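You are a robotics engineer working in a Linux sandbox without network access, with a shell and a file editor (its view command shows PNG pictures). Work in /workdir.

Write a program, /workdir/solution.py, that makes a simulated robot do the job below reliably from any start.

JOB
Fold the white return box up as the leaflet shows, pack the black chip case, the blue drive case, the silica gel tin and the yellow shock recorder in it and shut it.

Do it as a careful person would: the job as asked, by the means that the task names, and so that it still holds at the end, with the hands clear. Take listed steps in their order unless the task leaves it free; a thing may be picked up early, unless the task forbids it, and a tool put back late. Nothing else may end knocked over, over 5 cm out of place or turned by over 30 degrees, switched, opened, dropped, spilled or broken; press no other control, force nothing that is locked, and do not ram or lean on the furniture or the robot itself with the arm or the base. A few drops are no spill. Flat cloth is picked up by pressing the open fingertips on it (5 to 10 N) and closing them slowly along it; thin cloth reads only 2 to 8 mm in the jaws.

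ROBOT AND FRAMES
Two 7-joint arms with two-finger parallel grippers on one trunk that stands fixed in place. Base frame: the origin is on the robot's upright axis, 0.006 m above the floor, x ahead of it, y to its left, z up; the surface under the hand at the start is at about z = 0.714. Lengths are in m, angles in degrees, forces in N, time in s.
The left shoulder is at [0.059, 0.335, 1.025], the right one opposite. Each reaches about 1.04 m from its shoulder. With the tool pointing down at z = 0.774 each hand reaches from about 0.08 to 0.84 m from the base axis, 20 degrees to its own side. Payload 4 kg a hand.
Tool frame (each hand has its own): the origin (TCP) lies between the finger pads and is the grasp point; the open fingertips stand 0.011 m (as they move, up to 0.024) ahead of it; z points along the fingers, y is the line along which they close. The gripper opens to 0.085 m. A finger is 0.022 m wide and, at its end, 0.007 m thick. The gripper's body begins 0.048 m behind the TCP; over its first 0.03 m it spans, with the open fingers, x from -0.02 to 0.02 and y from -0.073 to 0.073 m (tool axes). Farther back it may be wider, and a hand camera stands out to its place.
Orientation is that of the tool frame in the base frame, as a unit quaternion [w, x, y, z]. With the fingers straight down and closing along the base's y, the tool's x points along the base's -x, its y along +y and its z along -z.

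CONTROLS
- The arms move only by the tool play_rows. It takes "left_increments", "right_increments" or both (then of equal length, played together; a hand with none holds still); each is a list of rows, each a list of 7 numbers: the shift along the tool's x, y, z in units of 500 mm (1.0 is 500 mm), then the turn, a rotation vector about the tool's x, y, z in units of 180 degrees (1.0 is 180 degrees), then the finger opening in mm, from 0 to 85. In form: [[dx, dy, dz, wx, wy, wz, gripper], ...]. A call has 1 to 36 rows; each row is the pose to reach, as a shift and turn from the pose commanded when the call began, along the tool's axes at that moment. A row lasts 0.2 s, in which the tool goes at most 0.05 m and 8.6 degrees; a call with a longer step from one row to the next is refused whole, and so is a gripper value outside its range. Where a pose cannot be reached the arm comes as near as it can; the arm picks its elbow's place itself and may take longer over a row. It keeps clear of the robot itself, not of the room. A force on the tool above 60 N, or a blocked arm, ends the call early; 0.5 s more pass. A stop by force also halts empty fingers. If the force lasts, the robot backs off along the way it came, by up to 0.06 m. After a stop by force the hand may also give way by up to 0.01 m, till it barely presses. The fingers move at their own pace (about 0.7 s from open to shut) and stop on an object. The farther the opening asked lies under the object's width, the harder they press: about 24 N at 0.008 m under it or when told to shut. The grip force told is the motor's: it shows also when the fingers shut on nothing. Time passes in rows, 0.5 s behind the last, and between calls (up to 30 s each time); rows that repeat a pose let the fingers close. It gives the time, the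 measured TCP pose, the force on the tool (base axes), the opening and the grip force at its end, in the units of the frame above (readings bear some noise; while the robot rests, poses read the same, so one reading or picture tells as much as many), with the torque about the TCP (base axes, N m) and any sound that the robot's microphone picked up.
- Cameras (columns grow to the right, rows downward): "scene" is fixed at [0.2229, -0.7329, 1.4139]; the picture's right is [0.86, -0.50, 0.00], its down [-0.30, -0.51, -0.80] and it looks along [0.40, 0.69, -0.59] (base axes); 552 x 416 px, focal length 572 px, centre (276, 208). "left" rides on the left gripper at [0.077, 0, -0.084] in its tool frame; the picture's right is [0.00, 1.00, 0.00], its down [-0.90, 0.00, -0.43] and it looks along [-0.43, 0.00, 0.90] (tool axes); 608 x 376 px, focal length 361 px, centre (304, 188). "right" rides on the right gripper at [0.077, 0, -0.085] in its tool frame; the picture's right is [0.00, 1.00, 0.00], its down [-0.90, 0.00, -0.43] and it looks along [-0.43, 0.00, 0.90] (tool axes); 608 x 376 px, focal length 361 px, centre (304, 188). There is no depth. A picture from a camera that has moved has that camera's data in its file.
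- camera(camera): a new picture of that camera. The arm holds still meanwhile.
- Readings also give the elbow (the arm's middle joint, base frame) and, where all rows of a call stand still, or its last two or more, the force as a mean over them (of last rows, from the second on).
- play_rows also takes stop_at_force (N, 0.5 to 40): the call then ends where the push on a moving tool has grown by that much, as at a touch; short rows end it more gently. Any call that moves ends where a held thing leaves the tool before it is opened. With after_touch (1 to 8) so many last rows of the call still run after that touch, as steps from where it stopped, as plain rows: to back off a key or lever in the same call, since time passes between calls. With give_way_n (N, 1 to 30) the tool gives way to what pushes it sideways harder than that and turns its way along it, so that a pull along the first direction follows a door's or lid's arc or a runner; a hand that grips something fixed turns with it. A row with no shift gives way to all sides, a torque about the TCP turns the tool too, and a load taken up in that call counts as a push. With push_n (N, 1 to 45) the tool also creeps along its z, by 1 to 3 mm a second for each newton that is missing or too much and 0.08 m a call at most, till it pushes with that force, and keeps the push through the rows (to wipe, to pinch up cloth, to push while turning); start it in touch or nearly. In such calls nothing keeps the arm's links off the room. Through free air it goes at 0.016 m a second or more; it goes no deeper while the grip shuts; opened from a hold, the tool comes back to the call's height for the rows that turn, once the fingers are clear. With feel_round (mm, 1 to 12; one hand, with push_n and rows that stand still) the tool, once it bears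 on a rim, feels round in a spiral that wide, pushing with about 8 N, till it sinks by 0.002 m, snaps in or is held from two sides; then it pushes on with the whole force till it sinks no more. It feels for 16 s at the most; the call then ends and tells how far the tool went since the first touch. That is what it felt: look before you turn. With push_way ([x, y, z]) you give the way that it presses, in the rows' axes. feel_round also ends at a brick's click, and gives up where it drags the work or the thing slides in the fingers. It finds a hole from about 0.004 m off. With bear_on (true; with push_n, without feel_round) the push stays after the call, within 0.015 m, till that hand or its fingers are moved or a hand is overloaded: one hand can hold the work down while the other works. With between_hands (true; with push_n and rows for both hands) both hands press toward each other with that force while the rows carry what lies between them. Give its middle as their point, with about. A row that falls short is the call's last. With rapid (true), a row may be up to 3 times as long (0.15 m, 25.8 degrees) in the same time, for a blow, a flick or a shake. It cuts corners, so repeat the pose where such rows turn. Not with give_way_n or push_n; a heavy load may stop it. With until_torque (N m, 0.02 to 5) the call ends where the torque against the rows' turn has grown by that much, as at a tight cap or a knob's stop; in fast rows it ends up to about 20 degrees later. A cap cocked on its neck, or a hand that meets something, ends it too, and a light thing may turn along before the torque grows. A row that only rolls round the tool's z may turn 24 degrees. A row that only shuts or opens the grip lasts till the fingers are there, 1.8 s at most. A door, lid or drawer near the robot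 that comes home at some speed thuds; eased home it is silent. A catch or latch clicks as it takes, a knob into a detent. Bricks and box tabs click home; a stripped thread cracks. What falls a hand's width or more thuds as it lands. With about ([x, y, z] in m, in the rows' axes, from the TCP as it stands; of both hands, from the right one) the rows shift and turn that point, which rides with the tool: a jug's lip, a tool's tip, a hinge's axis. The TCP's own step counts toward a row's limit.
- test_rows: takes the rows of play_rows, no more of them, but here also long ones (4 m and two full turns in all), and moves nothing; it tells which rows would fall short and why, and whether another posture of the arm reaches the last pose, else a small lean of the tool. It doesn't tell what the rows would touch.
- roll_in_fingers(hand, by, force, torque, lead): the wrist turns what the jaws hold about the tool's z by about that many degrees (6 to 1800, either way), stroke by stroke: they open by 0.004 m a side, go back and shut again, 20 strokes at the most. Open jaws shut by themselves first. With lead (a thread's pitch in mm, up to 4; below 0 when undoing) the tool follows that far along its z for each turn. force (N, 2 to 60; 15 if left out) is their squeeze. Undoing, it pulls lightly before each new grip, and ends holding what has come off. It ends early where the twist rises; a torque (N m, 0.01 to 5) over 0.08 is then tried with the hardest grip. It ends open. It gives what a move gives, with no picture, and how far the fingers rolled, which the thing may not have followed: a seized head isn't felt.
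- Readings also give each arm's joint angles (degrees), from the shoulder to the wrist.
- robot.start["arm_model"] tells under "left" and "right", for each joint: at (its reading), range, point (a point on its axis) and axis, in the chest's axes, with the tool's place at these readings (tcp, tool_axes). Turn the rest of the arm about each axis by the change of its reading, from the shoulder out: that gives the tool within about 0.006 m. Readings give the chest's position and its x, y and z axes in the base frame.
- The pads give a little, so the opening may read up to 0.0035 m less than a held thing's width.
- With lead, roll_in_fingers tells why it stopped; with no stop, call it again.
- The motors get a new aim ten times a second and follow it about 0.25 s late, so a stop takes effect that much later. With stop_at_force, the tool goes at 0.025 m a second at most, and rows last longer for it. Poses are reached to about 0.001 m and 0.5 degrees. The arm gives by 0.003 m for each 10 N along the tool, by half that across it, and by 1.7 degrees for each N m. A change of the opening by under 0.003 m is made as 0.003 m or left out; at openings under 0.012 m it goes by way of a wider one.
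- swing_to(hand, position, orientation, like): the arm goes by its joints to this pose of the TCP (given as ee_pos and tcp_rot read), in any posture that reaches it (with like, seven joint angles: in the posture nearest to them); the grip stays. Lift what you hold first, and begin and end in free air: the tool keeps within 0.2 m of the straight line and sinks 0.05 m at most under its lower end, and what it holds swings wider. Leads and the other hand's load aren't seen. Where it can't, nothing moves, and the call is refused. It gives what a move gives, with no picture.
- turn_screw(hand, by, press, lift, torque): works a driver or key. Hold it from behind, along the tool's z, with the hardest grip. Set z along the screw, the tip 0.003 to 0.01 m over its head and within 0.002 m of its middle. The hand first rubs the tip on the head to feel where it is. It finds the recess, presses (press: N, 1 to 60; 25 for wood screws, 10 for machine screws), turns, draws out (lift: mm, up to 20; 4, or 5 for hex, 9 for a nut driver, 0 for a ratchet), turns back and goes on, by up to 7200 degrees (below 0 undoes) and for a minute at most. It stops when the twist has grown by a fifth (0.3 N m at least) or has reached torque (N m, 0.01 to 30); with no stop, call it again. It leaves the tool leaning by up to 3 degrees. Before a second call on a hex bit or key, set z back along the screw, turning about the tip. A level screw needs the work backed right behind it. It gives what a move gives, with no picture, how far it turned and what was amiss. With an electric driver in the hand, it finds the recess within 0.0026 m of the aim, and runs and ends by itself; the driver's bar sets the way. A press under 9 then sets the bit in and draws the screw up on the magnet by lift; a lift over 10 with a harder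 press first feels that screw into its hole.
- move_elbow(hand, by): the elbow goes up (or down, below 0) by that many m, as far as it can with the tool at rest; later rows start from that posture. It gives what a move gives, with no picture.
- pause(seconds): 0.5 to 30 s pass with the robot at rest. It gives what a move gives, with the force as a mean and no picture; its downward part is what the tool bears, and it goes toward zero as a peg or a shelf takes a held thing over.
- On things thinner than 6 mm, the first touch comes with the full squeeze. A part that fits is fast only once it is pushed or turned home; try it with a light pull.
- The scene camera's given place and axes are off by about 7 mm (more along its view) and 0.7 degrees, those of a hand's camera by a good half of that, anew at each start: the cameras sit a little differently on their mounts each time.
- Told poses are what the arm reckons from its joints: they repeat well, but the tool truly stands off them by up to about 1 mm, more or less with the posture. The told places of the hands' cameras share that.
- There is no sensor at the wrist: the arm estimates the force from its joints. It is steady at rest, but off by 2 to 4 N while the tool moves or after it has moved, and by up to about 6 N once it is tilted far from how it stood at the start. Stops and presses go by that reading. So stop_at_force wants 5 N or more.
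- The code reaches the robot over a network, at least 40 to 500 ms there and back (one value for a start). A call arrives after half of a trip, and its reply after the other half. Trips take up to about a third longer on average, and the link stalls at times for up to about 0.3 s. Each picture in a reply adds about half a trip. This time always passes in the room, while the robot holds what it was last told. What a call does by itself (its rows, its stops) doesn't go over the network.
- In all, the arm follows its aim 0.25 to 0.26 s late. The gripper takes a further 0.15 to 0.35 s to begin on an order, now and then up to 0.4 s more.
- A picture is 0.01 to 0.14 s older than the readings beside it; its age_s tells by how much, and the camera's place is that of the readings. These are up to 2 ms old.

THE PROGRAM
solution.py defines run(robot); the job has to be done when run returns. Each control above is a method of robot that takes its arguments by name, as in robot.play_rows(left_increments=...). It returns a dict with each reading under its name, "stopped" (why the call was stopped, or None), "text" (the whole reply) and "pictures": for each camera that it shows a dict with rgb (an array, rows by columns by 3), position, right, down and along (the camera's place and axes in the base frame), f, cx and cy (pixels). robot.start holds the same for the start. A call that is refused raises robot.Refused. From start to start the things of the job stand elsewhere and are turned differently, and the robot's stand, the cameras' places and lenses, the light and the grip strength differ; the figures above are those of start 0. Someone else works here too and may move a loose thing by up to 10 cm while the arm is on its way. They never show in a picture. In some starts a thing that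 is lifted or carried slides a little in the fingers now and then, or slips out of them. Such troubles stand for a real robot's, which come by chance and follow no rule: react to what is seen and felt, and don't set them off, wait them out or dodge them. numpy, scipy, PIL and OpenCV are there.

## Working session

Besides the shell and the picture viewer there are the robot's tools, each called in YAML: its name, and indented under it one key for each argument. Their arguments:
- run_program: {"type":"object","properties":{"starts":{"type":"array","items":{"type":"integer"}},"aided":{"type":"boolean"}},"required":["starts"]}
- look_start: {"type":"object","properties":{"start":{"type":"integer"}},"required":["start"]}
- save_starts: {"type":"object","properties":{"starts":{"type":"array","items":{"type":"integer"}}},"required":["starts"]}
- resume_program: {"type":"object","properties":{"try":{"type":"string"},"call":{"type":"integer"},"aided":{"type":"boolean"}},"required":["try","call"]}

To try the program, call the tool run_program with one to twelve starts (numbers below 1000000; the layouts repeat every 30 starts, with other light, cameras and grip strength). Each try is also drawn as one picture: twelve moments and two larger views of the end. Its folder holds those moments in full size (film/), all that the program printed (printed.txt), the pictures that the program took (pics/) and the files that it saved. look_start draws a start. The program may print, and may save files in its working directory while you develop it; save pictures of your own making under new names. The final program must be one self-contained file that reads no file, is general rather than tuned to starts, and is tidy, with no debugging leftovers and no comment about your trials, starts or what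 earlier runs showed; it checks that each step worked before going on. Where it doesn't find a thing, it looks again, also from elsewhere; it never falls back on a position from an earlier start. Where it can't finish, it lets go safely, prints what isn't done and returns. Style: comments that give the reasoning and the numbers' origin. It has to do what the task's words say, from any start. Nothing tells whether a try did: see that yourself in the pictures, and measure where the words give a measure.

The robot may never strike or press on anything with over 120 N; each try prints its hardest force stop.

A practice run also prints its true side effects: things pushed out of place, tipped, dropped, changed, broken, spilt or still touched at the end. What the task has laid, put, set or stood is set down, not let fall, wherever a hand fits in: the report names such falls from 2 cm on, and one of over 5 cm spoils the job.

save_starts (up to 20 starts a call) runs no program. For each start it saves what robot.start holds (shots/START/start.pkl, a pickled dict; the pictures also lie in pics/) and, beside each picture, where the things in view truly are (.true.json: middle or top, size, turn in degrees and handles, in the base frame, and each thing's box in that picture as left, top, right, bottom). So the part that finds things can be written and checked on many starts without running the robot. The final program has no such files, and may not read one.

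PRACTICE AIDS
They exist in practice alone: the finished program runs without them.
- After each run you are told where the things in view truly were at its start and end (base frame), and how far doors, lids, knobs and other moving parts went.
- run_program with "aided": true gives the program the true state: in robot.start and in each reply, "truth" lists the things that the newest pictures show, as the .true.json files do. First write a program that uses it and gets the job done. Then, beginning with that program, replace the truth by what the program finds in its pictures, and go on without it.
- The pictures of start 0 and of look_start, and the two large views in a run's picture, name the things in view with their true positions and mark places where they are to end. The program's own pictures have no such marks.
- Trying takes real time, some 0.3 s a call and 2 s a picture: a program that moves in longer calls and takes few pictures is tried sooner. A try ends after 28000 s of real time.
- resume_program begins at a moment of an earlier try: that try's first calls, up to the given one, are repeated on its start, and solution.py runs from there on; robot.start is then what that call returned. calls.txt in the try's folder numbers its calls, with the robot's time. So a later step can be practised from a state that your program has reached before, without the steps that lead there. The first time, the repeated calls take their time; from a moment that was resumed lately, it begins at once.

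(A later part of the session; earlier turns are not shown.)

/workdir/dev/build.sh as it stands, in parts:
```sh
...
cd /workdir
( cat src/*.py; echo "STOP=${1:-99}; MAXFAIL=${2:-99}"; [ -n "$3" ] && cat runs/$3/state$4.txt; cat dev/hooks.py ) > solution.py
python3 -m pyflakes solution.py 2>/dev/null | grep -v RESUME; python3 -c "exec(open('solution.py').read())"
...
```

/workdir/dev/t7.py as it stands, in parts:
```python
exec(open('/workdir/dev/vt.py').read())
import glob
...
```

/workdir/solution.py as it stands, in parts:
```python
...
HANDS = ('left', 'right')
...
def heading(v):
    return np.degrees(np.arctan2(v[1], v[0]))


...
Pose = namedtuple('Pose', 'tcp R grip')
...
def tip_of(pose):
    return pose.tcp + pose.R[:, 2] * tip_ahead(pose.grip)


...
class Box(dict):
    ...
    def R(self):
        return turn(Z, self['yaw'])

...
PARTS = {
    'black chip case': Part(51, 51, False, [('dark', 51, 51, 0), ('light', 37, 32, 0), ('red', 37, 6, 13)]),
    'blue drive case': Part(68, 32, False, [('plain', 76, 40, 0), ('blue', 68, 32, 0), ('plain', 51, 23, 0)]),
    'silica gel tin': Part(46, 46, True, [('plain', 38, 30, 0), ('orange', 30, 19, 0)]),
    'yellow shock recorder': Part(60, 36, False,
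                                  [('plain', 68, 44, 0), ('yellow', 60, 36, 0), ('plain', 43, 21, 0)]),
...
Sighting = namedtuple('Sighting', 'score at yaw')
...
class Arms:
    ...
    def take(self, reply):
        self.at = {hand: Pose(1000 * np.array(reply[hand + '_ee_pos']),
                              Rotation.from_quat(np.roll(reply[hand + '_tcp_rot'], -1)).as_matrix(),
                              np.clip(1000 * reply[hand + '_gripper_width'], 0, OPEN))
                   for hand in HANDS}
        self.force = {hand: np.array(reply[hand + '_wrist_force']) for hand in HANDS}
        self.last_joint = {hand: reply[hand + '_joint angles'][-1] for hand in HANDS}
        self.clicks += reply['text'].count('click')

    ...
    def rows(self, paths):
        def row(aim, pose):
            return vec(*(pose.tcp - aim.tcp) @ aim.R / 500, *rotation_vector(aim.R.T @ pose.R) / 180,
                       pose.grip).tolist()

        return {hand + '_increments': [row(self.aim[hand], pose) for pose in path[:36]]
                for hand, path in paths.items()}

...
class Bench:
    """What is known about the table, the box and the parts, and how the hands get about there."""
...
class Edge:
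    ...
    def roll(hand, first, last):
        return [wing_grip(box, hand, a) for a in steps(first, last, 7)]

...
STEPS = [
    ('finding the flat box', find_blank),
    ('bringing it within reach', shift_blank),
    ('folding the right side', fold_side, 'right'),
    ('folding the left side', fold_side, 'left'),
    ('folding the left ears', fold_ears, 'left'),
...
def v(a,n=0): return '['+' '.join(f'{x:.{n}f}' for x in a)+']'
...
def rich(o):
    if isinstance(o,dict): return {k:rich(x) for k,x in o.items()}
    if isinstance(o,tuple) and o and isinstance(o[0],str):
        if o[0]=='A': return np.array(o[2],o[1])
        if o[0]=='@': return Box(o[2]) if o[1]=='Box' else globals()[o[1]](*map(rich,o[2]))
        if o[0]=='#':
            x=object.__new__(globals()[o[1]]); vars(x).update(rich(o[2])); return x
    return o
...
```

```bash
cd /workdir && cat > dev/dry.py <<'P'
import sys,os
os.chdir('/workdir'); exec(open('solution.py').read()); exec(open(f'runs/{sys.argv[1]}/state{sys.argv[2]}.txt').read()); os.chdir('tmp')
b=rich(pickle.loads(zlib.decompress(base64.b64decode(RESUME[3]))))
class Mock:
    Refused=KeyError
    def __init__(s): s.p=dict(b.arms.aim); s.t=0
    def reply(s):
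        r=dict(stopped=None,text='heard: click')
        for h,p in s.p.items():
            r.update({h+'_ee_pos':p.tcp/1e3,h+'_tcp_rot':np.roll(Rotation.from_matrix(p.R).as_quat(),1),h+'_gripper_width':(p.grip+7.9)/1e3,h+'_wrist_force':[0,0,2*max(0,b.box['z']+3-tip_of(p)[2])],h+'_joint angles':[0]*7})
        return r
    def play_rows(s,**kw):
        for h in HANDS:
            if h+'_increments' in kw:
                rows=np.array(kw[h+'_increments']); r=rows[-1]; p=s.p[h]; assert 0<=rows[:,6].min() and rows[:,6].max()<=85
                s.p[h]=Pose(p.tcp+p.R@r[:3]*500,p.R@Rotation.from_rotvec(r[3:6]*np.pi).as_matrix(),r[6])
        s.t+=len(rows)*.2+.7
        return s.reply()
    def test_rows(s,**kw): return dict(text='')
    def pause(s,seconds): s.t+=seconds; return s.reply()
    def swing_to(s,hand,position,orientation,like):
        s.p[hand]=Pose(1e3*np.array(position),Rotation.from_quat(np.roll(orientation,-1)).as_matrix(),s.p[hand].grip); return s.reply()
m=b.robot=b.arms.robot=Mock(); b.arms.clicks=0; b.arms.take(m.reply())
for k,x in vars(Bench(type('R',(),dict(start=m.reply())))).items(): vars(b).setdefault(k,x)
Bench.picture=lambda s,h:None; Bench.locate=lambda s,*a:True; Bench.note_parts=lambda s,*a:s.parts; Bench.expect=lambda *a:None
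def find_part(part,views,mid,half):
    n=[n for n in PARTS if PARTS[n] is part][0]; return Sighting(1,mid,b.parts[n].yaw if np.linalg.norm(mid-b.parts[n].at)<9 else b.box['yaw']+90)
_pp=plan_packing
def plan_packing(bench,name):
    k,w=_pp(bench,name); x=w[0]; print('   ',v(bench.parts[name].at),k,x.hand,'cost %.0f g%.0f lean %.0f'%(x.cost,x.pick.grip,np.degrees(np.arccos(-x.pick.R[2,2]))),v([heading(p.R[:,0]) for p in x[2:4]])); return k,w
for name,f,*a in STEPS[int(sys.argv[2]):]:
    t0=time.time(); m.t=0
    try: f(b,*a)
    except Failed as e: print('FAILED',e,[x.lineno for x in traceback.extract_tb(e.__traceback__)])
    print(name,'cpu %.1f sim %.0f'%(time.time()-t0,m.t),v(b.box.place))
P
python3 dev/dry.py 052_start2 7; python3 dev/dry.py 052_start15 6
```

```text
locking the front wall cpu 0.0 sim 44 [456 101 -18]
    [320 -86 742] 3 right cost 3 g51 lean 0 [-41 -18]
packing the black chip case cpu 6.2 sim 24 [456 101 -18]
    [409 -106 742] 0 right cost 3 g32 lean 0 [32 72]
packing the blue drive case cpu 3.8 sim 20 [456 101 -18]
    [522 -129 742] 1 right cost 5 g46 lean 0 [-30 -18]
packing the silica gel tin cpu 2.0 sim 22 [456 101 -18]
    [586 -140 742] 2 right cost 3 g36 lean 0 [84 -18]
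packing the yellow shock recorder cpu 0.3 sim 22 [456 101 -18]
raising the back wall and the lid cpu 0.7 sim 44 [456 101 6]
folding the wings and the flap cpu 0.5 sim 116 [456 101 6]
shutting the lid cpu 0.1 sim 61 [456 101 6]
raising the front wall cpu 0.2 sim 54 [507 -17 66]
locking the front wall cpu 0.0 sim 42 [507 -17 66]
    [657 -160 742] 2 right cost 3 g51 lean 0 [53 66]
packing the black chip case cpu 1.5 sim 21 [507 -17 66]
    [741 -100 742] 1 right cost 6 g32 lean 12 [56 -24]
packing the blue drive case cpu 0.7 sim 20 [507 -17 66]
    [786 -22 742] 0 right cost 10 g46 lean 24 [49 66]
packing the silica gel tin cpu 0.3 sim 23 [507 -17 66]
    [832 64 742] 3 right cost 9 g36 lean 36 [32 66]
packing the yellow shock recorder cpu 0.1 sim 21 [507 -17 66]
raising the back wall and the lid cpu 0.6 sim 44 [507 -17 24]
folding the wings and the flap cpu 0.6 sim 116 [507 -17 24]
shutting the lid cpu 0.1 sim 61 [507 -17 24]
```

run_program:
  starts: [0,15,3,8,12,24]
  aided: true

```text
start 0: the program ran to its end; ended at 177 s after 80 calls; force stops 0; side effects: rb box is still touched; picture: runs/053_start0/film.png
truly, at the start (base frame, m): white return box middle [0.49, 0.116, 0.716], turned -70.0 degrees; black chip case middle [0.264, -0.03, 0.723], turned 170.0 degrees; white return box inside top [0.491, 0.117, 0.717], turned -70.0 degrees; blue drive case middle [0.385, -0.071, 0.723], turned -51.0 degrees; silica gel tin middle [0.48, -0.089, 0.723], turned -90.0 degrees; yellow shock recorder middle [0.584, -0.086, 0.723], turned 43.0 degrees; folded blue t-shirt middle [0.453, -0.313, 0.744], turned -89.0 degrees; folded blue t-shirt middle [0.47, -0.308, 0.724], turned -92.0 degrees; white return box left side middle [0.446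, 0.236, 0.716], turned to 0.0 degrees (shut 90.0, open 0.0); white return box back wall middle [0.595, 0.155, 0.716], turned to -0.0 degrees (shut 90.0, open 0.0); white return box left back ear middle [0.55, 0.274, 0.716], turned to 0.0 degrees (shut 90.0, open 0.0); white return box right front ear middle [0.428, -0.042, 0.716], turned to -0.0 degrees (shut 90.0, open 0.0); white return box front wall middle [0.384, 0.077, 0.716], turned to -0.0 degrees (shut 90.0, open 0.0); white return box left front ear middle [0.34, 0.196, 0.716], turned to -0.0 degrees (shut 90.0, open 0.0); white return box right side middle [0.534, -0.003, 0.716], turned to 0.0 degrees (shut 90.0, open 0.0); white return box lid middle [0.695, 0.192, 0.716], turned to 0.0 degrees (shut 90.0, open 0.0)
truly, at the end (base frame, m): white return box middle [0.506, 0.141, 0.716], turned -74.0 degrees; black chip case middle [0.264, -0.03, 0.723], turned 170.0 degrees; white return box inside top [0.507, 0.141, 0.717], turned -74.0 degrees; blue drive case middle [0.385, -0.072, 0.723], turned -50.0 degrees; silica gel tin middle [0.48, -0.089, 0.723], turned -90.0 degrees; yellow shock recorder middle [0.584, -0.086, 0.723], turned 43.0 degrees; white return box front wall middle [0.398, 0.11, 0.716], turned to 0.6 degrees (shut 90.0, open 0.0); white return box wall top middle [0.37, 0.101, 0.717], turned to 0.3 degrees (shut 90.0, open 0.0); white return box right side middle [0.533, 0.045, 0.742], turned to 94.1 degrees (shut 90.0, open 0.0); white return box left side middle [0.478, 0.237, 0.742], turned to 94.2 degrees (shut 90.0, open 0.0); white return box left front ear middle [0.369, 0.206, 0.741], turned to -1.0 degrees (shut 90.0, open 0.0); white return box inner wall middle [0.343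, 0.093, 0.717], turned to 0.3 degrees (shut 90.0, open 0.0); white return box right front ear middle [0.437, -0.002, 0.743], turned to -40.4 degrees (shut 90.0, open 0.0); white return box back wall middle [0.613, 0.172, 0.716], turned to 0.0 degrees (shut 90.0, open 0.0); white return box right back ear middle [0.639, 0.057, 0.743], turned to -40.5 degrees (shut 90.0, open 0.0); white return box left back ear middle [0.574, 0.283, 0.743], turned to -38.6 degrees (shut 90.0, open 0.0)
truly, parts that move: white return box left side turns from 90 (shut) to 0 (open) degrees: 0 at the start, 0 to 158.1 on the way, 94.2 at the end; white return box back wall turns from 90 (shut) to 0 (open) degrees: -0 at the start, -0 to -0 on the way, 0 at the end; white return box left back ear turns from 90 (shut) to 0 (open) degrees: 0 at the start, -69.6 to 0.1 on the way, -38.6 at the end; white return box right front ear turns from 90 (shut) to 0 (open) degrees: -0 at the start, -72.4 to 0.1 on the way, -40.4 at the end; white return box front wall turns from 90 (shut) to 0 (open) degrees: -0 at the start, -0.1 to 0.6 on the way, 0.6 at the end; white return box left front ear turns from 90 (shut) to 0 (open) degrees: -0 at the start, -69.6 to 30.2 on the way, -1 at the end; white return box right side turns from 90 (shut) to 0 (open) degrees: 0 at the start, 0 to 158.9 on the way, 94.1 at the end; white return box lid turns from 90 (shut) to 0 (open) degrees: 0 at the start, 0 to 0 on the way, 0 at the end

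start 15: the program ran to its end; ended at 155 s after 64 calls; force stops 0; side effects: rb box is still touched; picture: runs/053_start15/film.png
truly, at the start (base frame, m): white return box middle [0.623, 0.098, 0.726], turned -24.0 degrees; black chip case middle [0.659, -0.163, 0.733], turned -38.0 degrees; white return box inside top [0.624, 0.099, 0.728], turned -24.0 degrees; blue drive case middle [0.745, -0.102, 0.733], turned -124.0 degrees; silica gel tin middle [0.789, -0.023, 0.733], turned -11.0 degrees; yellow shock recorder middle [0.835, 0.063, 0.734], turned -149.0 degrees; white return box left back ear middle [0.553, 0.252, 0.726], turned to 0.0 degrees (shut 90.0, open 0.0); white return box left side middle [0.507, 0.15, 0.726], turned to 0.0 degrees (shut 90.0, open 0.0); white return box left lid wing middle [0.608, 0.349, 0.726], turned to 0.0 degrees (shut 90.0, open 0.0); white return box back wall middle [0.669, 0.2, 0.726], turned to -0.0 degrees (shut 90.0, open 0.0); white return box left front ear middle [0.461, 0.047, 0.726], turned to -0.0 degrees (shut 90.0, open 0.0); white return box lid middle [0.713, 0.298, 0.726], turned to 0.0 degrees (shut 90.0, open 0.0); white return box inner wall middle [0.553, -0.057, 0.726], turned to -0.0 degrees (shut 90.0, open 0.0); white return box front wall middle [0.577, -0.005, 0.726], turned to -0.0 degrees (shut 90.0, open 0.0); white return box wall top middle [0.565, -0.031, 0.726], turned to -0.0 degrees (shut 90.0, open 0.0); white return box right front ear middle [0.693, -0.057, 0.726], turned to -0.0 degrees (shut 90.0, open 0.0)
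truly, at the end (base frame, m): white return box middle [0.516, -0.014, 0.726], turned -25.0 degrees; black chip case middle [0.653, -0.188, 0.733], turned -5.0 degrees; white return box inside top [0.517, -0.012, 0.728], turned -25.0 degrees; blue drive case middle [0.745, -0.102, 0.733], turned -124.0 degrees; silica gel tin middle [0.789, -0.023, 0.733], turned -11.0 degrees; yellow shock recorder middle [0.835, 0.063, 0.734], turned -149.0 degrees; white return box right side middle [0.606, -0.056, 0.752], turned to 94.0 degrees (shut 90.0, open 0.0); white return box front wall middle [0.469, -0.116, 0.726], turned to 0.0 degrees (shut 90.0, open 0.0); white return box back wall middle [0.563, 0.088, 0.726], turned to 0.0 degrees (shut 90.0, open 0.0); white return box right front ear middle [0.579, -0.16, 0.753], turned to -39.1 degrees (shut 90.0, open 0.0); white return box right back ear middle [0.667, 0.032, 0.753], turned to -39.1 degrees (shut 90.0, open 0.0); white return box wall top middle [0.457, -0.142, 0.726], turned to -0.0 degrees (shut 90.0, open 0.0); white return box left side middle [0.401, 0.04, 0.726], turned to 0.0 degrees (shut 90.0, open 0.0); white return box inner wall middle [0.445, -0.168, 0.726], turned to -0.0 degrees (shut 90.0, open 0.0); white return box left front ear middle [0.353, -0.062, 0.726], turned to 0.5 degrees (shut 90.0, open 0.0); white return box left back ear middle [0.448, 0.141, 0.727], turned to 0.7 degrees (shut 90.0, open 0.0)
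truly, parts that move: white return box left back ear turns from 90 (shut) to 0 (open) degrees: 0 at the start, 0 to 0.7 on the way, 0.7 at the end; white return box left side turns from 90 (shut) to 0 (open) degrees: 0 at the start, 0 to 0.1 on the way, 0 at the end; white return box left lid wing turns from 90 (shut) to 0 (open) degrees: 0 at the start, 0 to 0 on the way, 0 at the end; white return box back wall turns from 90 (shut) to 0 (open) degrees: -0 at the start, -0 to -0 on the way, 0 at the end; white return box left front ear turns from 90 (shut) to 0 (open) degrees: -0 at the start, -0 to 0.5 on the way, 0.5 at the end; white return box lid turns from 90 (shut) to 0 (open) degrees: 0 at the start, 0 to 0 on the way, 0 at the end; white return box inner wall turns from 90 (shut) to 0 (open) degrees: -0 at the start, -0 to -0 on the way, -0 at the end; white return box front wall turns from 90 (shut) to 0 (open) degrees: -0 at the start, -0 to -0 on the way, 0 at the end

start 3: the program ran to its end; ended at 366 s after 155 calls; force stops 0; side effects: none; picture: runs/053_start3/film.png
truly, at the start (base frame, m): white return box middle [0.45, 0.243, 0.726], turned -100.0 degrees; black chip case middle [0.288, -0.021, 0.733], turned 115.0 degrees; white return box inside top [0.452, 0.243, 0.727], turned -100.0 degrees; blue drive case middle [0.377, 0.02, 0.733], turned 119.0 degrees; silica gel tin middle [0.462, 0.034, 0.733], turned -180.0 degrees; yellow shock recorder middle [0.628, 0.002, 0.733], turned -127.0 degrees; white return box left side middle [0.471, 0.369, 0.726], turned to 0.0 degrees (shut 90.0, open 0.0); white return box left back ear middle [0.581, 0.35, 0.726], turned to 0.0 degrees (shut 90.0, open 0.0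); white return box back wall middle [0.561, 0.224, 0.726], turned to -0.0 degrees (shut 90.0, open 0.0); white return box left front ear middle [0.36, 0.387, 0.726], turned to -0.0 degrees (shut 90.0, open 0.0); white return box left lid wing middle [0.689, 0.321, 0.726], turned to 0.0 degrees (shut 90.0, open 0.0); white return box front wall middle [0.339, 0.262, 0.726], turned to -0.0 degrees (shut 90.0, open 0.0); folded blue t-shirt middle [0.462, -0.238, 0.753], turned -85.0 degrees; white return box lid middle [0.666, 0.207, 0.726], turned to 0.0 degrees (shut 90.0, open 0.0); white return box wall top middle [0.311, 0.267, 0.726], turned to -0.0 degrees (shut 90.0, open 0.0); folded blue t-shirt middle [0.479, -0.232, 0.733], turned -88.0 degrees
truly, at the end (base frame, m): white return box middle [0.371, 0.332, 0.727], turned -170.0 degrees; black chip case middle [0.288, -0.021, 0.733], turned 115.0 degrees; white return box inside top [0.371, 0.33, 0.728], turned -170.0 degrees; blue drive case middle [0.363, 0.015, 0.733], turned 110.0 degrees; silica gel tin middle [0.412, 0.0, 0.733], turned -164.0 degrees; yellow shock recorder middle [0.616, -0.029, 0.733], turned -103.0 degrees; white return box right back ear middle [0.314, 0.241, 0.753], turned to 97.6 degrees (shut 90.0, open 0.0); white return box back wall middle [0.391, 0.221, 0.73], turned to 1.8 degrees (shut 90.0, open 0.0); white return box lid middle [0.409, 0.116, 0.738], turned to 2.0 degrees (shut 90.0, open 0.0); white return box left back ear middle [0.456, 0.265, 0.753], turned to 93.9 degrees (shut 90.0, open 0.0); white return box right lid wing middle [0.295, 0.093, 0.739], turned to 1.3 degrees (shut 90.0, open 0.0); white return box right side middle [0.272, 0.315, 0.753], turned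 to 91.7 degrees (shut 90.0, open 0.0); white return box inner wall middle [0.354, 0.427, 0.781], turned to 66.8 degrees (shut 90.0, open 0.0); white return box left lid wing middle [0.525, 0.134, 0.738], turned to -0.1 degrees (shut 90.0, open 0.0); white return box lid flap middle [0.427, 0.016, 0.746], turned to -0.1 degrees (shut 90.0, open 0.0); white return box wall top middle [0.35, 0.449, 0.768], turned to 38.6 degrees (shut 90.0, open 0.0)
truly, parts that move: white return box left side turns from 90 (shut) to 0 (open) degrees: 0 at the start, 0 to 159.1 on the way, 91.7 at the end; white return box left back ear turns from 90 (shut) to 0 (open) degrees: 0 at the start, -72.7 to 162.1 on the way, 93.9 at the end; white return box back wall turns from 90 (shut) to 0 (open) degrees: -0 at the start, -0.3 to 1.8 on the way, 1.8 at the end; white return box left front ear turns from 90 (shut) to 0 (open) degrees: -0 at the start, -72.7 to 157.5 on the way, 89.5 at the end; white return box left lid wing turns from 90 (shut) to 0 (open) degrees: 0 at the start, -0.1 to 0 on the way, -0.1 at the end; white return box front wall turns from 90 (shut) to 0 (open) degrees: -0 at the start, -0 to 90.2 on the way, 85.7 at the end; white return box lid turns from 90 (shut) to 0 (open) degrees: 0 at the start, 0 to 2 on the way, 2 at the end; white return box wall top turns from 90 (shut) to 0 (open) degrees: -0 at the start, -1.4 to 73 on the way, 38.6 at the end

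start 8: the program ran to its end; ended at 526 s after 249 calls; force stops 0; side effects: rb box front is still touched; rb box inner is still touched; rb box left dust is still touched; picture: runs/053_start8/film.png
truly, at the start (base frame, m): white return box middle [0.539, -0.033, 0.718], turned -85.0 degrees; black chip case middle [0.242, -0.051, 0.725], turned -48.0 degrees; white return box inside top [0.54, -0.032, 0.72], turned -85.0 degrees; blue drive case middle [0.336, -0.213, 0.725], turned -149.0 degrees; silica gel tin middle [0.5, -0.235, 0.725], turned -80.0 degrees; yellow shock recorder middle [0.595, -0.239, 0.726], turned 13.0 degrees; white return box left side middle [0.528, 0.094, 0.718], turned to 0.0 degrees (shut 90.0, open 0.0); white return box left back ear middle [0.64, 0.103, 0.718], turned to 0.0 degrees (shut 90.0, open 0.0); white return box left front ear middle [0.416, 0.085, 0.718], turned to -0.0 degrees (shut 90.0, open 0.0); white return box back wall middle [0.651, -0.023, 0.718], turned to -0.0 degrees (shut 90.0, open 0.0); white return box front wall middle [0.427, -0.042, 0.718], turned to -0.0 degrees (shut 90.0, open 0.0); folded blue t-shirt middle [0.412, -0.451, 0.746], turned -92.0 degrees; white return box wall top middle [0.398, -0.044, 0.718], turned to -0.0 degrees (shut 90.0, open 0.0); white return box left lid wing middle [0.751, 0.102, 0.718], turned to 0.0 degrees (shut 90.0, open 0.0); folded blue t-shirt middle [0.43, -0.447, 0.726], turned -94.0 degrees; white return box inner wall middle [0.37, -0.047, 0.718], turned to -0.0 degrees (shut 90.0, open 0.0)
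truly, at the end (base frame, m): white return box middle [0.55, -0.031, 0.718], turned -84.0 degrees; black chip case middle [0.588, 0.007, 0.728], turned -85.0 degrees; white return box inside top [0.552, -0.031, 0.72], turned -84.0 degrees; blue drive case middle [0.53, -0.078, 0.728], turned -85.0 degrees; silica gel tin middle [0.521, 0.005, 0.728], turned -80.0 degrees; yellow shock recorder middle [0.592, -0.07, 0.729], turned 4.0 degrees; white return box wall top middle [0.467, -0.04, 0.769], turned to 93.7 degrees (shut 90.0, open 0.0); white return box front wall middle [0.464, -0.04, 0.744], turned to 89.6 degrees (shut 90.0, open 0.0); white return box inner wall middle [0.47, -0.04, 0.744], turned to 86.8 degrees (shut 90.0, open 0.0); white return box left lid wing middle [0.646, 0.096, 0.846], turned to 3.0 degrees (shut 90.0, open 0.0); white return box right side middle [0.561, -0.132, 0.744], turned to 91.5 degrees (shut 90.0, open 0.0); white return box lid flap middle [0.654, -0.021, 0.945], turned to 0.0 degrees (shut 90.0, open 0.0); white return box lid middle [0.66, -0.02, 0.843], turned to 35.9 degrees (shut 90.0, open 0.0); white return box right back ear middle [0.638, -0.095, 0.743], turned to 94.0 degrees (shut 90.0, open 0.0); white return box left side middle [0.54, 0.069, 0.744], turned to 91.5 degrees (shut 90.0, open 0.0); white return box left back ear middle [0.623, 0.049, 0.743], turned to 94.6 degrees (shut 90.0, open 0.0)
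truly, parts that move: white return box left side turns from 90 (shut) to 0 (open) degrees: 0 at the start, 0 to 158.8 on the way, 91.5 at the end; white return box left back ear turns from 90 (shut) to 0 (open) degrees: 0 at the start, -71.9 to 162.5 on the way, 94.6 at the end; white return box left front ear turns from 90 (shut) to 0 (open) degrees: -0 at the start, -71.9 to 156.3 on the way, 89.6 at the end; white return box back wall turns from 90 (shut) to 0 (open) degrees: -0 at the start, -0 to 40.4 on the way, 39.9 at the end; white return box front wall turns from 90 (shut) to 0 (open) degrees: -0 at the start, -0 to 90.6 on the way, 89.6 at the end; white return box wall top turns from 90 (shut) to 0 (open) degrees: -0 at the start, -0.1 to 93.9 on the way, 93.7 at the end; white return box left lid wing turns from 90 (shut) to 0 (open) degrees: 0 at the start, 0 to 4.5 on the way, 3 at the end; white return box inner wall turns from 90 (shut) to 0 (open) degrees: -0 at the start, -0 to 109.5 on the way, 86.8 at the end

start 12: the program ran to its end; ended at 724 s after 347 calls; force stops 0; side effects: none; picture: runs/053_start12/film.png
truly, at the start (base frame, m): white return box middle [0.55, 0.095, 0.712], turned -50.0 degrees; black chip case middle [0.512, -0.158, 0.719], turned -156.0 degrees; white return box inside top [0.551, 0.097, 0.713], turned -50.0 degrees; blue drive case middle [0.582, -0.145, 0.719], turned -79.0 degrees; silica gel tin middle [0.705, -0.075, 0.719], turned -40.0 degrees; yellow shock recorder middle [0.833, -0.059, 0.719], turned -167.0 degrees; white return box left back ear middle [0.553, 0.265, 0.712], turned to 0.0 degrees (shut 90.0, open 0.0); white return box left side middle [0.467, 0.193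, 0.712], turned to 0.0 degrees (shut 90.0, open 0.0); folded blue t-shirt middle [0.664, -0.357, 0.74], turned -78.0 degrees; white return box back wall middle [0.635, 0.168, 0.712], turned to -0.0 degrees (shut 90.0, open 0.0); white return box right front ear middle [0.546, -0.074, 0.712], turned to -0.0 degrees (shut 90.0, open 0.0); folded blue t-shirt middle [0.679, -0.349, 0.72], turned -80.0 degrees; white return box left lid wing middle [0.644, 0.328, 0.712], turned to 0.0 degrees (shut 90.0, open 0.0); white return box lid middle [0.717, 0.237, 0.712], turned to -0.0 degrees (shut 90.0, open 0.0); white return box left front ear middle [0.382, 0.12, 0.712], turned to -0.0 degrees (shut 90.0, open 0.0); white return box front wall middle [0.464, 0.023, 0.712], turned to -0.0 degrees (shut 90.0, open 0.0)
truly, at the end (base frame, m): white return box middle [0.474, 0.07, 0.712], turned -62.0 degrees; black chip case middle [0.432, 0.092, 0.722], turned -152.0 degrees; white return box inside top [0.476, 0.071, 0.713], turned -62.0 degrees; blue drive case middle [0.525, 0.051, 0.722], turned -155.0 degrees; silica gel tin middle [0.464, 0.021, 0.722], turned -63.0 degrees; yellow shock recorder middle [0.494, 0.122, 0.722], turned -154.0 degrees; white return box left lid wing middle [0.432, 0.157, 0.743], turned to 91.7 degrees (shut 90.0, open 0.0); white return box left side middle [0.426, 0.159, 0.738], turned to 91.5 degrees (shut 90.0, open 0.0); white return box left back ear middle [0.512, 0.173, 0.737], turned to 92.5 degrees (shut 90.0, open 0.0); white return box wall top middle [0.401, 0.03, 0.763], turned to 85.2 degrees (shut 90.0, open 0.0); white return box right side middle [0.522, -0.019, 0.738], turned to 91.4 degrees (shut 90.0, open 0.0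); white return box right lid wing middle [0.523, -0.013, 0.743], turned to 90.8 degrees (shut 90.0, open 0.0); white return box front wall middle [0.398, 0.029, 0.738], turned to 89.5 degrees (shut 90.0, open 0.0); white return box lid flap middle [0.408, 0.034, 0.741], turned to 87.2 degrees (shut 90.0, open 0.0); white return box inner wall middle [0.404, 0.032, 0.739], turned to 93.9 degrees (shut 90.0, open 0.0); white return box lid middle [0.48, 0.073, 0.762], turned to 92.6 degrees (shut 90.0, open 0.0)
truly, parts that move: white return box left back ear turns from 90 (shut) to 0 (open) degrees: 0 at the start, -69.4 to 163.9 on the way, 92.5 at the end; white return box left side turns from 90 (shut) to 0 (open) degrees: 0 at the start, 0 to 158 on the way, 91.5 at the end; white return box back wall turns from 90 (shut) to 0 (open) degrees: -0 at the start, -0.3 to 90.6 on the way, 87.8 at the end; white return box right front ear turns from 90 (shut) to 0 (open) degrees: -0 at the start, -71.7 to 156.4 on the way, 89.6 at the end; white return box left lid wing turns from 90 (shut) to 0 (open) degrees: 0 at the start, -0.3 to 153.3 on the way, 91.7 at the end; white return box lid turns from 90 (shut) to 0 (open) degrees: -0 at the start, -0.7 to 92.6 on the way, 92.6 at the end; white return box left front ear turns from 90 (shut) to 0 (open) degrees: -0 at the start, -69.4 to 157.7 on the way, 89.6 at the end; white return box front wall turns from 90 (shut) to 0 (open) degrees: -0 at the start, -0 to 90.6 on the way, 89.5 at the end
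The box is folded, packed and shut.

start 24: the program ran to its end; ended at 440 s after 213 calls; force stops 0; side effects: none; picture: runs/053_start24/film.png
truly, at the start (base frame, m): white return box middle [0.544, 0.075, 0.721], turned -23.0 degrees; black chip case middle [0.617, -0.181, 0.728], turned -46.0 degrees; white return box inside top [0.545, 0.076, 0.723], turned -23.0 degrees; blue drive case middle [0.684, -0.085, 0.728], turned -37.0 degrees; silica gel tin middle [0.724, -0.028, 0.728], turned -37.0 degrees; yellow shock recorder middle [0.781, 0.084, 0.729], turned -175.0 degrees; white return box left back ear middle [0.472, 0.228, 0.721], turned to 0.0 degrees (shut 90.0, open 0.0); white return box back wall middle [0.589, 0.178, 0.721], turned to -0.0 degrees (shut 90.0, open 0.0); white return box left lid wing middle [0.525, 0.325, 0.721], turned to 0.0 degrees (shut 90.0, open 0.0); white return box left side middle [0.428, 0.125, 0.721], turned to 0.0 degrees (shut 90.0, open 0.0); white return box lid middle [0.631, 0.276, 0.721], turned to 0.0 degrees (shut 90.0, open 0.0); white return box inner wall middle [0.477, -0.081, 0.721], turned to -0.0 degrees (shut 90.0, open 0.0); white return box wall top middle [0.488, -0.055, 0.721], turned to -0.0 degrees (shut 90.0, open 0.0); white return box right back ear middle [0.705, 0.127, 0.721], turned to 0.0 degrees (shut 90.0, open 0.0); white return box left front ear middle [0.383, 0.022, 0.721], turned to -0.0 degrees (shut 90.0, open 0.0); white return box lid flap middle [0.672, 0.37, 0.721], turned to 0.0 degrees (shut 90.0, open 0.0)
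truly, at the end (base frame, m): white return box middle [0.444, 0.019, 0.722], turned -24.0 degrees; black chip case middle [0.423, 0.07, 0.732], turned -24.0 degrees; white return box inside top [0.444, 0.02, 0.723], turned -24.0 degrees; blue drive case middle [0.465, -0.022, 0.732], turned -24.0 degrees; silica gel tin middle [0.677, -0.009, 0.728], turned -37.0 degrees; yellow shock recorder middle [0.781, 0.084, 0.729], turned -175.0 degrees; white return box right side middle [0.536, -0.023, 0.747], turned to 91.5 degrees (shut 90.0, open 0.0); white return box right back ear middle [0.543, 0.063, 0.746], turned to 95.0 degrees (shut 90.0, open 0.0); folded blue t-shirt middle [0.909, -0.14, 0.729], turned -34.0 degrees; folded blue t-shirt middle [0.904, -0.157, 0.749], turned -31.0 degrees; white return box right lid wing middle [0.641, 0.174, 0.722], turned to 0.6 degrees (shut 90.0, open 0.0); white return box left lid wing middle [0.428, 0.27, 0.722], turned to 0.0 degrees (shut 90.0, open 0.0); white return box left back ear middle [0.411, 0.122, 0.746], turned to 94.1 degrees (shut 90.0, open 0.0); white return box lid middle [0.533, 0.219, 0.721], turned to 0.0 degrees (shut 90.0, open 0.0); white return box lid flap middle [0.575, 0.312, 0.722], turned to 0.0 degrees (shut 90.0, open 0.0); white return box back wall middle [0.49, 0.121, 0.721], turned to -0.0 degrees (shut 90.0, open 0.0)
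truly, parts that move: white return box left back ear turns from 90 (shut) to 0 (open) degrees: 0 at the start, -65.4 to 161.9 on the way, 94.1 at the end; white return box back wall turns from 90 (shut) to 0 (open) degrees: -0 at the start, -0.1 to 0.4 on the way, -0 at the end; white return box left lid wing turns from 90 (shut) to 0 (open) degrees: 0 at the start, 0 to 0 on the way, 0 at the end; white return box left side turns from 90 (shut) to 0 (open) degrees: 0 at the start, 0 to 156.8 on the way, 91.5 at the end; white return box lid turns from 90 (shut) to 0 (open) degrees: 0 at the start, 0 to 0 on the way, 0 at the end; white return box inner wall turns from 90 (shut) to 0 (open) degrees: -0 at the start, -1.8 to 109.1 on the way, 91.7 at the end; white return box wall top turns from 90 (shut) to 0 (open) degrees: -0 at the start, -2.4 to 87.5 on the way, 87.5 at the end; white return box right back ear turns from 90 (shut) to 0 (open) degrees: 0 at the start, -72.4 to 163.3 on the way, 95 at the end
```

```bash
cd /workdir; for s in 0 15 8 24; do echo "--- $s"; tail -n 7 runs/053_start$s/log.txt | cut -c1-200; done; echo '--- 3'; sed -n '/== 7/,$p' runs/053_start3/log.txt | cut -c1-170 | head -12
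```

```text
--- 0
  170s l[0 132 35] F[-1 0 1] g0.0 L[-0 -0]c0 LS=94 
  173s l[1 131 36] F[1 -2 -1] g0.0 L[-0 0]c0 
  177s l[0 171 180] F[-0 -0 -1] g85 L[-1 29]c-90 
  177s pic9 left 
  LOOK True sup 0.96 err [-1.8 -0.7 0.3 0.4] LBE -36/-39 LS 94/94 LFE -2/-1 1.8s
FAILED fold_ears left the left front ear stands at -2 degrees
STOP 176.7
--- 15
  148s 
  151s l[1 115 69] F[-3 3 -0] g30 L[-0 10]c-180 
  155s l[-1 169 180] F[-3 2 0] g85 L[-0 29]c-90 
  155s pic8 left 
  LOOK True sup 0.90 err [-2.7 0.2 0.2 -0.0] LS 4/0 LFE 0/0 LBE 2/1 0.9s
FAILED fold_side left the left side stands at 4 degrees
STOP 154.8
--- 8
  LOOK True sup 0.83 err [1.1 1.2 -0.4 0.4] BW 46/40! 0.4s
  520s l[191 190 130] F[-0 2 -1] g70 L[-0 25]c-90 LID=11 
  522s l[192 132 130] F[0 2 -1] g70 L[-0 25]c-90 
  525s l[104 131 186] F[0 4 4] g0.0 L[-1 25]c-90 LID=36 
  526s l[104 130 186] F[1 4 4] g0.0 L[-1 25]c-90 
FAILED bend_wings_and_flap the left jaws have missed the card
STOP 525.8
--- 24
  LOOK True sup 0.95 err [0.1 -0.0 -0.1 -0.1] 0.2s
  PARTS black 0.77[38 42]e2 silic 0.93[72 -276]e1 yello 0.81[198 -281]e1
  437s l[223 127 228] F[-0 -0 -1] g85 L[18 8]c-156 
  440s r[73 -276 74] F[-1 2 1] g66 L[-12 3]c-14 
  440s pic24 right 
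FAILED pack silica gel tin the silica gel tin is not where it should be
STOP 439.7
--- 3
== 7 locking the front wall t=293.8
  301s r[-168 -54 116] F[-1 1 1] g0.0 L[0 -12]c-90 
  307s r[-55 -54 35] F[3 1 7] g0.0 L[-0 -12]c-90 LFE=90 FW=86 WT=71 RFE=90 IW=71 
  308s l[38 14 15] F[-2 1 -1] g0.0 L[-1 23]c-91 x=453 
  312s l[-77 244 219] F[-0 -0 -2] g0.0 L[-3 20]c-80 IW=68 
  319s l[-61 57 76] F[-1 1 -1] g71 L[0 12]c90 x=451 
  320s l[-61 57 11] F[-1 -1 2] g71 L[0 12]c90 WT=73 IW=66 
  324s l[-79 57 12] F[1 1 0] g20 L[-0 12]c90 r[-59 -54 31] F[-0 0 1] g0.0 L[0 -12]c-90 x=455 FW=89 IW=95  stopped in row 14 (left hand): the held thing left the tool; the
  325s r[-58 -56 31] F[-0 1 -0] g0.0 L[0 -12]c-90 
  332s l[-83 55 10] F[1 -0 1] g9.2 L[0 12]c90 y=233 WT=70 IW=110 
  334s r[-84 -56 59] F[-0 -0 1] g0.0 L[0 -12]c-90 
  337s l[-83 55 5] F[-3 3 24] g9.2 L[-0 12]c90 r[-82 -56 57] F[-1 -7 21] g0.0 L[-0 -12]c-90 
```

```bash
cd /workdir && sed -n '/== 7/,/== 9/p;/== 12/,$p' runs/053_start12/log.txt | grep -v " pic[0-9]* [a-z]* $" | cut -c1-175
```

```text
== 7 locking the front wall t=294.1
  301s r[-167 -54 116] F[-0 0 -0] g0.0 L[-0 -12]c-90 
  307s r[-54 -55 37] F[5 1 7] g0.0 L[-1 -12]c-90 FW=84 IW=57 WT=74 
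  308s l[34 9 13] F[1 1 0] g0.0 L[-1 26]c-91 RFE=90 LFE=90 IW=59 
  312s l[110 238 216] F[-1 -1 1] g0.0 L[13 15]c-130 y=73 FW=86 WT=78 
  317s l[-60 55 73] F[0 1 2] g71 L[0 12]c90 x=491 y=71 IW=55 WT=81 
  319s l[-60 55 9] F[1 0 1] g71 L[0 12]c90 
  324s l[-84 54 9] F[2 -1 0] g9.3 L[-0 12]c90 x=493 y=75 FW=90 IW=110 WT=71 
  326s r[-82 -55 59] F[-0 -0 0] g0.0 L[-0 -12]c-90 
  328s l[-84 54 6] F[3 4 32] g9.3 L[-0 13]c90 r[-80 -55 56] F[-5 -1 20] g0.0 L[-1 -12]c-90 IW=101 WT=79 
  331s l[-84 55 9] F[1 -1 2] g9.3 L[-0 12]c90 r[-81 -54 58] F[0 -1 -1] g0.0 L[-0 -12]c-90  heard: click, click
  332s l[-84 55 11] F[1 -1 1] g40 L[-0 12]c90 
  336s r[-79 -55 55] F[-5 1 25] g0.0 L[-1 -12]c-90 IW=90 WT=89 
  338s r[-82 -55 103] F[1 -1 -1] g0.0 L[-0 -12]c-90 y=73 
  343s l[110 238 218] F[-1 -2 0] g40 L[13 15]c-131 
== 8 packing the black chip case t=342.6
  344s l[110 238 218] F[-1 -2 -0] g40 L[13 15]c-131 
    test right: row 7, 8 (row 7: joint 6, 7; short by 0.002 m and 75.0 degrees; another posture of the arm re [30 41 0 89 -15 53 -69]
  350s r[-14 -135 312] F[-0 -1 -1] g85 L[-13 -22]c60 
  LOOK True sup 0.94 err [-1.1 0.5 0.1 -0.2] 0.2s
  PARTS blue  0.87[-73 -222]e3 silic 0.70[61 -247]e7 yello 0.74[172 -320]e4
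  355s r[-221 -147 231] F[0 1 -2] g85 L[-13 -15]c50 
  359s l[0 -12 310] F[2 -1 2] g85 L[0 26]c-90 
  LOOK True sup 0.94 err [-0.9 0.2 0.1 -0.1] 0.2s
  PARTS black 0.82[-198 -149]e1 blue  0.77[-73 -220]e5
  368s l[114 240 228] F[0 -1 2] g85 L[13 15]c-131 
  371s r[-197 -149 74] F[0 1 -1] g71 L[-0 -0]c-20 
  373s r[-197 -151 8] F[1 -0 -1] g71 L[-0 0]c-20 
  376s r[-198 -150 3] F[1 0 -0] g51 L[-0 0]c-20 
  379s r[-28 40 70] F[0 -0 -2] g51 L[-0 -0]c-0 
  381s r[-27 39 7] F[0 -1 0] g51 L[-0 0]c-0 
  382s r[-27 39 9] F[0 -1 1] g60 L[-0 0]c-0 
  384s r[-28 39 98] F[-2 1 -1] g60 L[-0 0]c-0 
== 9 packing the blue drive case t=384.1
== 12 raising the back wall and the lid t=483.9
  486s l[114 241 228] F[-0 -0 1] g85 L[13 15]c-131 
  489s r[-0 -48 182] F[0 1 -1] g85 L[-0 -25]c90 
  LOOK True sup 0.95 err [-0.9 0.3 0.4 -0.0] WT 95/89! 0.2s
  492s r[-83 -92 104] F[1 1 -2] g36 L[0 -20]c90 
  493s r[-83 -68 38] F[-1 1 -1] g36 L[0 -20]c90 
  495s r[-83 -68 37] F[-1 1 -1] g9.6 L[0 -20]c90 
  500s r[-100 -38 37] F[1 1 3] g9.6 L[-6 -19]c72 x=491 yaw=23 
  502s l[33 131 251] F[1 0 1] g85 L[-11 43]c-104 
  LOOK True sup 0.97 err [-1.6 1.1 0.1 0.1] WT 95/89! BW 0/-0 0.4s
  506s l[225 167 11] F[1 -1 1] g0.0 L[-0 30]c-90 
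  507s r[-90 -68 37] F[1 -1 1] g9.6 L[-9 -20]c93 x=489 tilt=9 IW=93 
  509s l[226 131 11] F[0 1 1] g0.0 L[-0 30]c-90 
  510s l[225 122 23] F[2 2 -0] g0.0 L[-0 30]c-90 r[-83 -68 38] F[-7 -3 16] g9.9 L[-1 -20]c89 x=495 yaw=21 tilt=1 LW=4 LID=9 
  514s l[43 112 153] F[4 -2 0] g0.0 L[-0 30]c-90 x=491 y=75 yaw=24 LID=27 
  525s 
  527s l[169 205 146] F[1 -2 0] g0.0 L[-0 30]c-90 BW=40 LW=2 
  528s r[-83 -67 37] F[-0 2 -0] g9.6 L[-0 -20]c90 
  531s l[32 131 251] F[2 -1 1] g85 L[-11 43]c-104 
  LOOK True sup 0.97 err [-1.1 0.5 0.1 0.3] WT 96/89! BW 40/40 0.4s
== 13 folding the wings and the flap t=531.0
  536s r[-83 -68 37] F[-1 2 0] g9.6 L[-0 -20]c90 
  538s l[32 130 251] F[1 -1 0] g85 L[-11 44]c-104 
  LOOK True sup 0.97 err [-1.3 0.4 0.1 0.3] WT 97/89! BW 40/40 0.4s
  541s l[195 190 125] F[1 -0 2] g70 L[0 25]c-90 LID=11 
  543s l[196 132 124] F[1 1 1] g70 L[-0 25]c-90 
  545s l[102 129 179] F[-1 -1 0] g2.8 L[-0 25]c-90 LID=16 
  547s l[103 129 179] F[-1 -1 1] g2.8 L[-0 25]c-90 LW=-0 
  548s r[-82 -68 37] F[-0 1 -1] g26 L[-0 -20]c90 WT=87 
  550s r[-83 -90 95] F[-1 -1 0] g26 L[-0 -20]c90 
  553s r[102 -168 225] F[-1 1 -2] g50 L[-0 -25]c90 BW=73 
  554s r[102 -130 185] F[-1 0 -1] g50 L[-0 -25]c90 
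  556s r[102 -128 183] F[-1 0 -1] g2.8 L[-0 -25]c90 
  559s l[73 108 179] F[1 3 1] g3.1 L[-23 8]c-20 r[72 -109 182] F[-0 -3 -0] g3.1 L[-23 -8]c20 x=489 yaw=22 LW=70 RW=68 
  562s r[87 -68 182] F[-6 -5 0] g3.1 L[-10 22]c-64 x=487 y=79 BW=71 LW=72 LID=18 RW=152 FL=-31 
  578s 
  582s r[72 -108 182] F[0 -3 -0] g3.1 L[-24 -9]c20 y=75 RW=70 FL=-16 
  585s l[88 67 179] F[-6 6 2] g3.1 L[-10 -22]c64 y=72 yaw=24 LW=153 FL=-37 
  601s 
  603s l[71 91 179] F[2 4 2] g3.1 L[-25 -4]c10 y=74 LW=101 FL=-19 
  605s l[71 91 180] F[1 1 0] g24 L[-25 -4]c10 x=485 LW=92 
  606s l[29 84 210] F[2 2 1] g24 L[-25 -4]c10 
  610s l[103 35 292] F[1 0 1] g60 L[0 0]c-90 
  611s l[103 35 228] F[0 0 2] g60 L[0 0]c-90 
  613s l[103 35 223] F[-0 -0 4] g2.8 L[0 0]c-90 BW=69 FL=1 
  615s r[71 -91 182] F[1 -1 -1] g2.8 L[-25 4]c-10 LID=20 RW=100 
  617s r[71 -91 183] F[0 -1 -1] g24 L[-25 4]c-10 RW=91 
  618s r[28 -83 212] F[0 -0 -1] g24 L[-25 4]c-10 
  622s r[-72 -133 188] F[1 2 -1] g85 L[-12 -52]c112 x=489 
  LOOK True sup 0.92 err [-1.8 0.1 0.1 0.4] WT 96/87! 0.2s
    test right: row 6, 7, 8, 9 (row 6: joint 6, 7; short by 0.002 m and 45.0 degrees; another posture of the  [-40 74 -80 102 26 43 90]
    test right: row 6, 7, 8, 9 (row 6: joint 6, 7; short by 0.002 m and 40.0 degrees; another posture of the  [-40 74 -80 102 26 43 90]
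  625s r[-71 -134 359] F[-1 1 -2] g85 L[-12 -52]c112 x=491 y=76 FL=-1 
  627s x=493 
  634s r[-86 -112 93] F[-0 2 -1] g36 L[0 -38]c-90 x=497 y=79 LID=22 FL=-3 
  635s r[-87 -69 37] F[-0 -0 1] g36 L[0 -38]c-90 
  637s r[-87 -68 36] F[0 0 2] g9.6 L[0 -38]c-90 x=485 y=74 FL=0 
  642s l[193 33 182] F[2 4 0] g2.8 L[-79 1]c-91 LID=13 FL=110 
  652s 
  654s l[198 35 189] F[1 2 -1] g2.8 L[-33 -0]c-90 LID=10 FL=65 
  656s l[197 35 189] F[2 2 -0] g26 L[-33 -0]c-90 
  657s l[164 35 239] F[2 1 -0] g26 L[-33 0]c-90 
  661s l[32 131 251] F[1 -1 1] g85 L[-11 43]c-104 BW=42 
  LOOK True sup 0.94 err [-1.2 1.3 0.1 -0.3] WT 96/87! BW 41/42 0.5s
== 14 shutting the lid t=660.7
  663s r[-83 -69 36] F[-1 -1 12] g9.6 L[0 -38]c-90 
  666s l[187 150 63] F[1 -2 1] g0.0 L[-0 45]c-90 
  670s l[52 78 101] F[6 -2 2] g0.0 L[-0 45]c-90 x=482 LID=42 
  672s r[-84 -69 36] F[1 -0 -1] g26 L[1 -38]c-89 WT=85 
  673s r[-83 -107 78] F[-0 1 -1] g26 L[0 -38]c-91 BW=91 
  674s l[36 77 86] F[3 -3 3] g0.0 L[-0 45]c-90 x=479 y=72 yaw=26 LID=62 
  681s r[-94 -124 191] F[0 1 -1] g85 L[-14 -51]c116 
  LOOK True sup 0.62 err [-3.0 -0.9 0.1 -0.1] LID 63/62 WT 96/85! IW 90/94! 0.3s
  683s l[34 78 81] F[3 -3 2] g0.0 L[-0 45]c-90 x=472 y=69 yaw=28 LID=67 
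  689s r[-64 0 165] F[0 -0 -1] g50 L[-30 -0]c-90 
  691s r[-64 0 112] F[-0 -1 0] g50 L[-29 0]c-90 
  692s l[39 78 106] F[1 -3 -1] g0.0 L[0 45]c-90 
  695s l[117 -1 43] F[2 0 1] g0.0 L[-0 25]c-90 
  696s l[100 -0 43] F[2 -1 1] g0.0 L[-0 25]c-90 
  699s l[98 -0 43] F[6 -1 1] g0.0 L[-0 25]c-90 r[-52 1 95] F[-4 -1 1] g51 L[-29 -0]c-90 x=474 LID=72 FL=102 
  702s l[98 -0 43] F[4 0 1] g0.0 L[-0 25]c-90 r[-55 1 69] F[-3 -0 2] g50 L[-29 -0]c-90 LID=80 
  704s l[99 0 43] F[2 -0 1] g0.0 L[-0 25]c-90 r[-57 0 56] F[-0 0 1] g50 L[4 0]c-90 BW=89 LID=92 FL=88 
  709s 
  711s l[118 -0 43] F[1 -2 1] g0.0 L[-0 25]c-90 r[-58 0 80] F[-1 1 -2] g50 L[4 0]c-90 LBE=92 
  715s l[60 251 216] F[2 -1 2] g0.0 L[8 18]c-116 
    test right: row 6, 7, 8 (row 6: joint 6, 7; short by 0.002 m and 3.0 degrees; another posture of the arm  [66 50 39 84 -34 62 -83]
  721s r[-79 -100 186] F[0 1 -1] g85 L[-29 -45]c71 
  LOOK True sup 0.87 err [-0.0 0.1 0.4 0.2] WT 96/85! LID 92/93 0.4s
  724s r[-170 -200 230] F[1 1 -2] g85 L[-9 -18]c62 
END 724.0
```

```bash
cd /workdir && echo '--- 3'; sed -n '/ 337s/,$p' runs/053_start3/log.txt | cut -c1-190;  echo '--- 0'; sed -n '/== 3/,$p' runs/053_start0/log.txt | grep -v " pic[0-9]* [a-z]* $" | cut -c1-190 | sed -n '4,27p'; echo '--- 15'; sed -n '/== 3/,$p' runs/053_start15/log.txt | cut -c1-190 | sed -n '7,17p'
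```

```text
--- 3
  337s l[-83 55 5] F[-3 3 24] g9.2 L[-0 12]c90 r[-82 -56 57] F[-1 -7 21] g0.0 L[-0 -12]c-90 
  340s l[-84 55 10] F[-0 0 -1] g9.5 L[0 12]c90 r[-83 -56 58] F[0 1 0] g0.0 L[0 -12]c-90 x=453 WT=68 IW=112 
  343s l[-83 54 5] F[-5 2 34] g9.2 L[-0 12]c90 r[-82 -55 57] F[0 -6 25] g0.0 L[-0 -12]c-90 y=231 WT=70 IW=110 
  346s l[-83 55 10] F[-1 0 -0] g9.5 L[0 12]c90 r[-83 -56 59] F[0 -0 1] g0.0 L[0 -12]c-90 WT=67 IW=113 
  349s l[-83 55 5] F[-6 1 43] g9.2 L[-0 12]c90 r[-81 -55 57] F[-0 -9 32] g0.0 L[-1 -12]c-90 WT=71 IW=109 
  352s l[-83 55 10] F[-1 1 0] g9.5 L[0 12]c90 r[-83 -55 59] F[1 1 1] g0.0 L[0 -12]c-90 WT=67 IW=113 
  354s l[-83 55 12] F[1 -0 1] g41 L[0 12]c90 x=443 y=233 FW=86 WT=55 IW=89 
  357s r[-79 -54 47] F[3 -1 11] g0.0 L[-0 -12]c-90 
  359s r[-83 -56 103] F[-0 1 0] g0.0 L[0 -12]c-90 x=441 y=231 
  366s l[-77 243 220] F[0 0 0] g40 L[-3 20]c-80 x=371 y=332 yaw=-80 BW=2 LID=2 WT=39 IW=67  heard: thud
FAILED lock_front the tabs have not clicked
STOP 365.8
--- 0
  94s r[3 -30 20] F[2 -0 -0] g0.0 L[0 -24]c90 
  96s r[4 -31 8] F[-2 -3 12] g0.0 L[-0 -24]c90 
  97s r[4 -31 7] F[-6 -10 30] g0.0 L[-1 -24]c90 
  98s r[4 -31 7] F[-1 -9 34] g0.0 L[-1 -24]c90 
  100s l[-0 170 180] F[0 -0 -0] g85 L[-0 29]c-90 
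  LOOK True sup 0.98 err [-0.5 0.1 0.0 -0.4] LBE 0/0 LS 4/0 LFE 0/0 0.9s
  105s l[-0 144 16] F[0 -0 0] g30 L[-0 10]c0 
  107s l[0 131 4] F[-1 25 6] g36 L[-0 8]c1 x=447 y=162 
  110s l[-0 118 34] F[-1 26 13] g36 L[-0 8]c1 y=159 LS=36 
  113s l[0 129 4] F[-1 5 6] g31 L[-0 10]c0 LS=10 
  118s l[1 51 22] F[-2 10 18] g34 L[-0 9]c0 LS=149 LBE=-34 LFE=-34 
  129s LS=158 LBE=-70 LFE=-70 
  132s l[1 115 68] F[-1 0 0] g30 L[-0 10]c0 LS=94 LBE=-39 LFE=-39 
  135s l[1 170 180] F[-0 -0 -1] g85 L[-0 29]c-90 
  LOOK True sup 0.97 err [-0.4 -0.5 0.0 0.3] LBE -38/-39 LS 95/94 LFE -41/-39 0.9s
== 4 folding the left ears t=135.3
  141s l[-104 152 13] F[1 0 1] g0.0 L[8 -9]c2 
  145s l[-68 75 13] F[-39 1 4] g0.0 L[4 -11]c-3 x=510 y=144 yaw=15 LFE=29 
  150s 
  152s l[-119 64 69] F[-1 -1 0] g0.0 L[8 -9]c1 x=507 y=141 LFE=4 
  156s l[108 151 14] F[0 0 1] g0.0 L[-0 0]c0 
  160s l[47 76 15] F[0 -1 0] g0.0 L[-0 0]c0 LS=96 LFE=-1 
  166s 
  168s l[114 63 70] F[0 -0 1] g0.0 L[-0 0]c0 
--- 15
  114s r[-1 -35 7] F[-2 -7 34] g0.0 L[-1 -23]c90 
  118s l[0 171 180] F[-1 4 -2] g85 L[0 29]c-90 
  118s pic7 left 
  LOOK True sup 0.98 err [-3.0 -0.2 0.2 -0.1] LS 2/0 LFE 0/0 LBE 0/0 0.9s
  124s l[-1 145 14] F[-1 1 0] g30 L[0 10]c180 
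  126s l[-0 139 2] F[-2 33 10] g34 L[-0 7]c179 
  129s l[-0 104 30] F[-3 2 -0] g30 L[-0 10]c-180 
  132s l[-0 131 5] F[-3 8 11] g31 L[-0 9]c-180 
  137s l[0 47 15] F[-2 1 1] g30 L[-0 10]c-180 
  148s 
  151s l[1 115 69] F[-3 3 -0] g30 L[-0 10]c-180 
```

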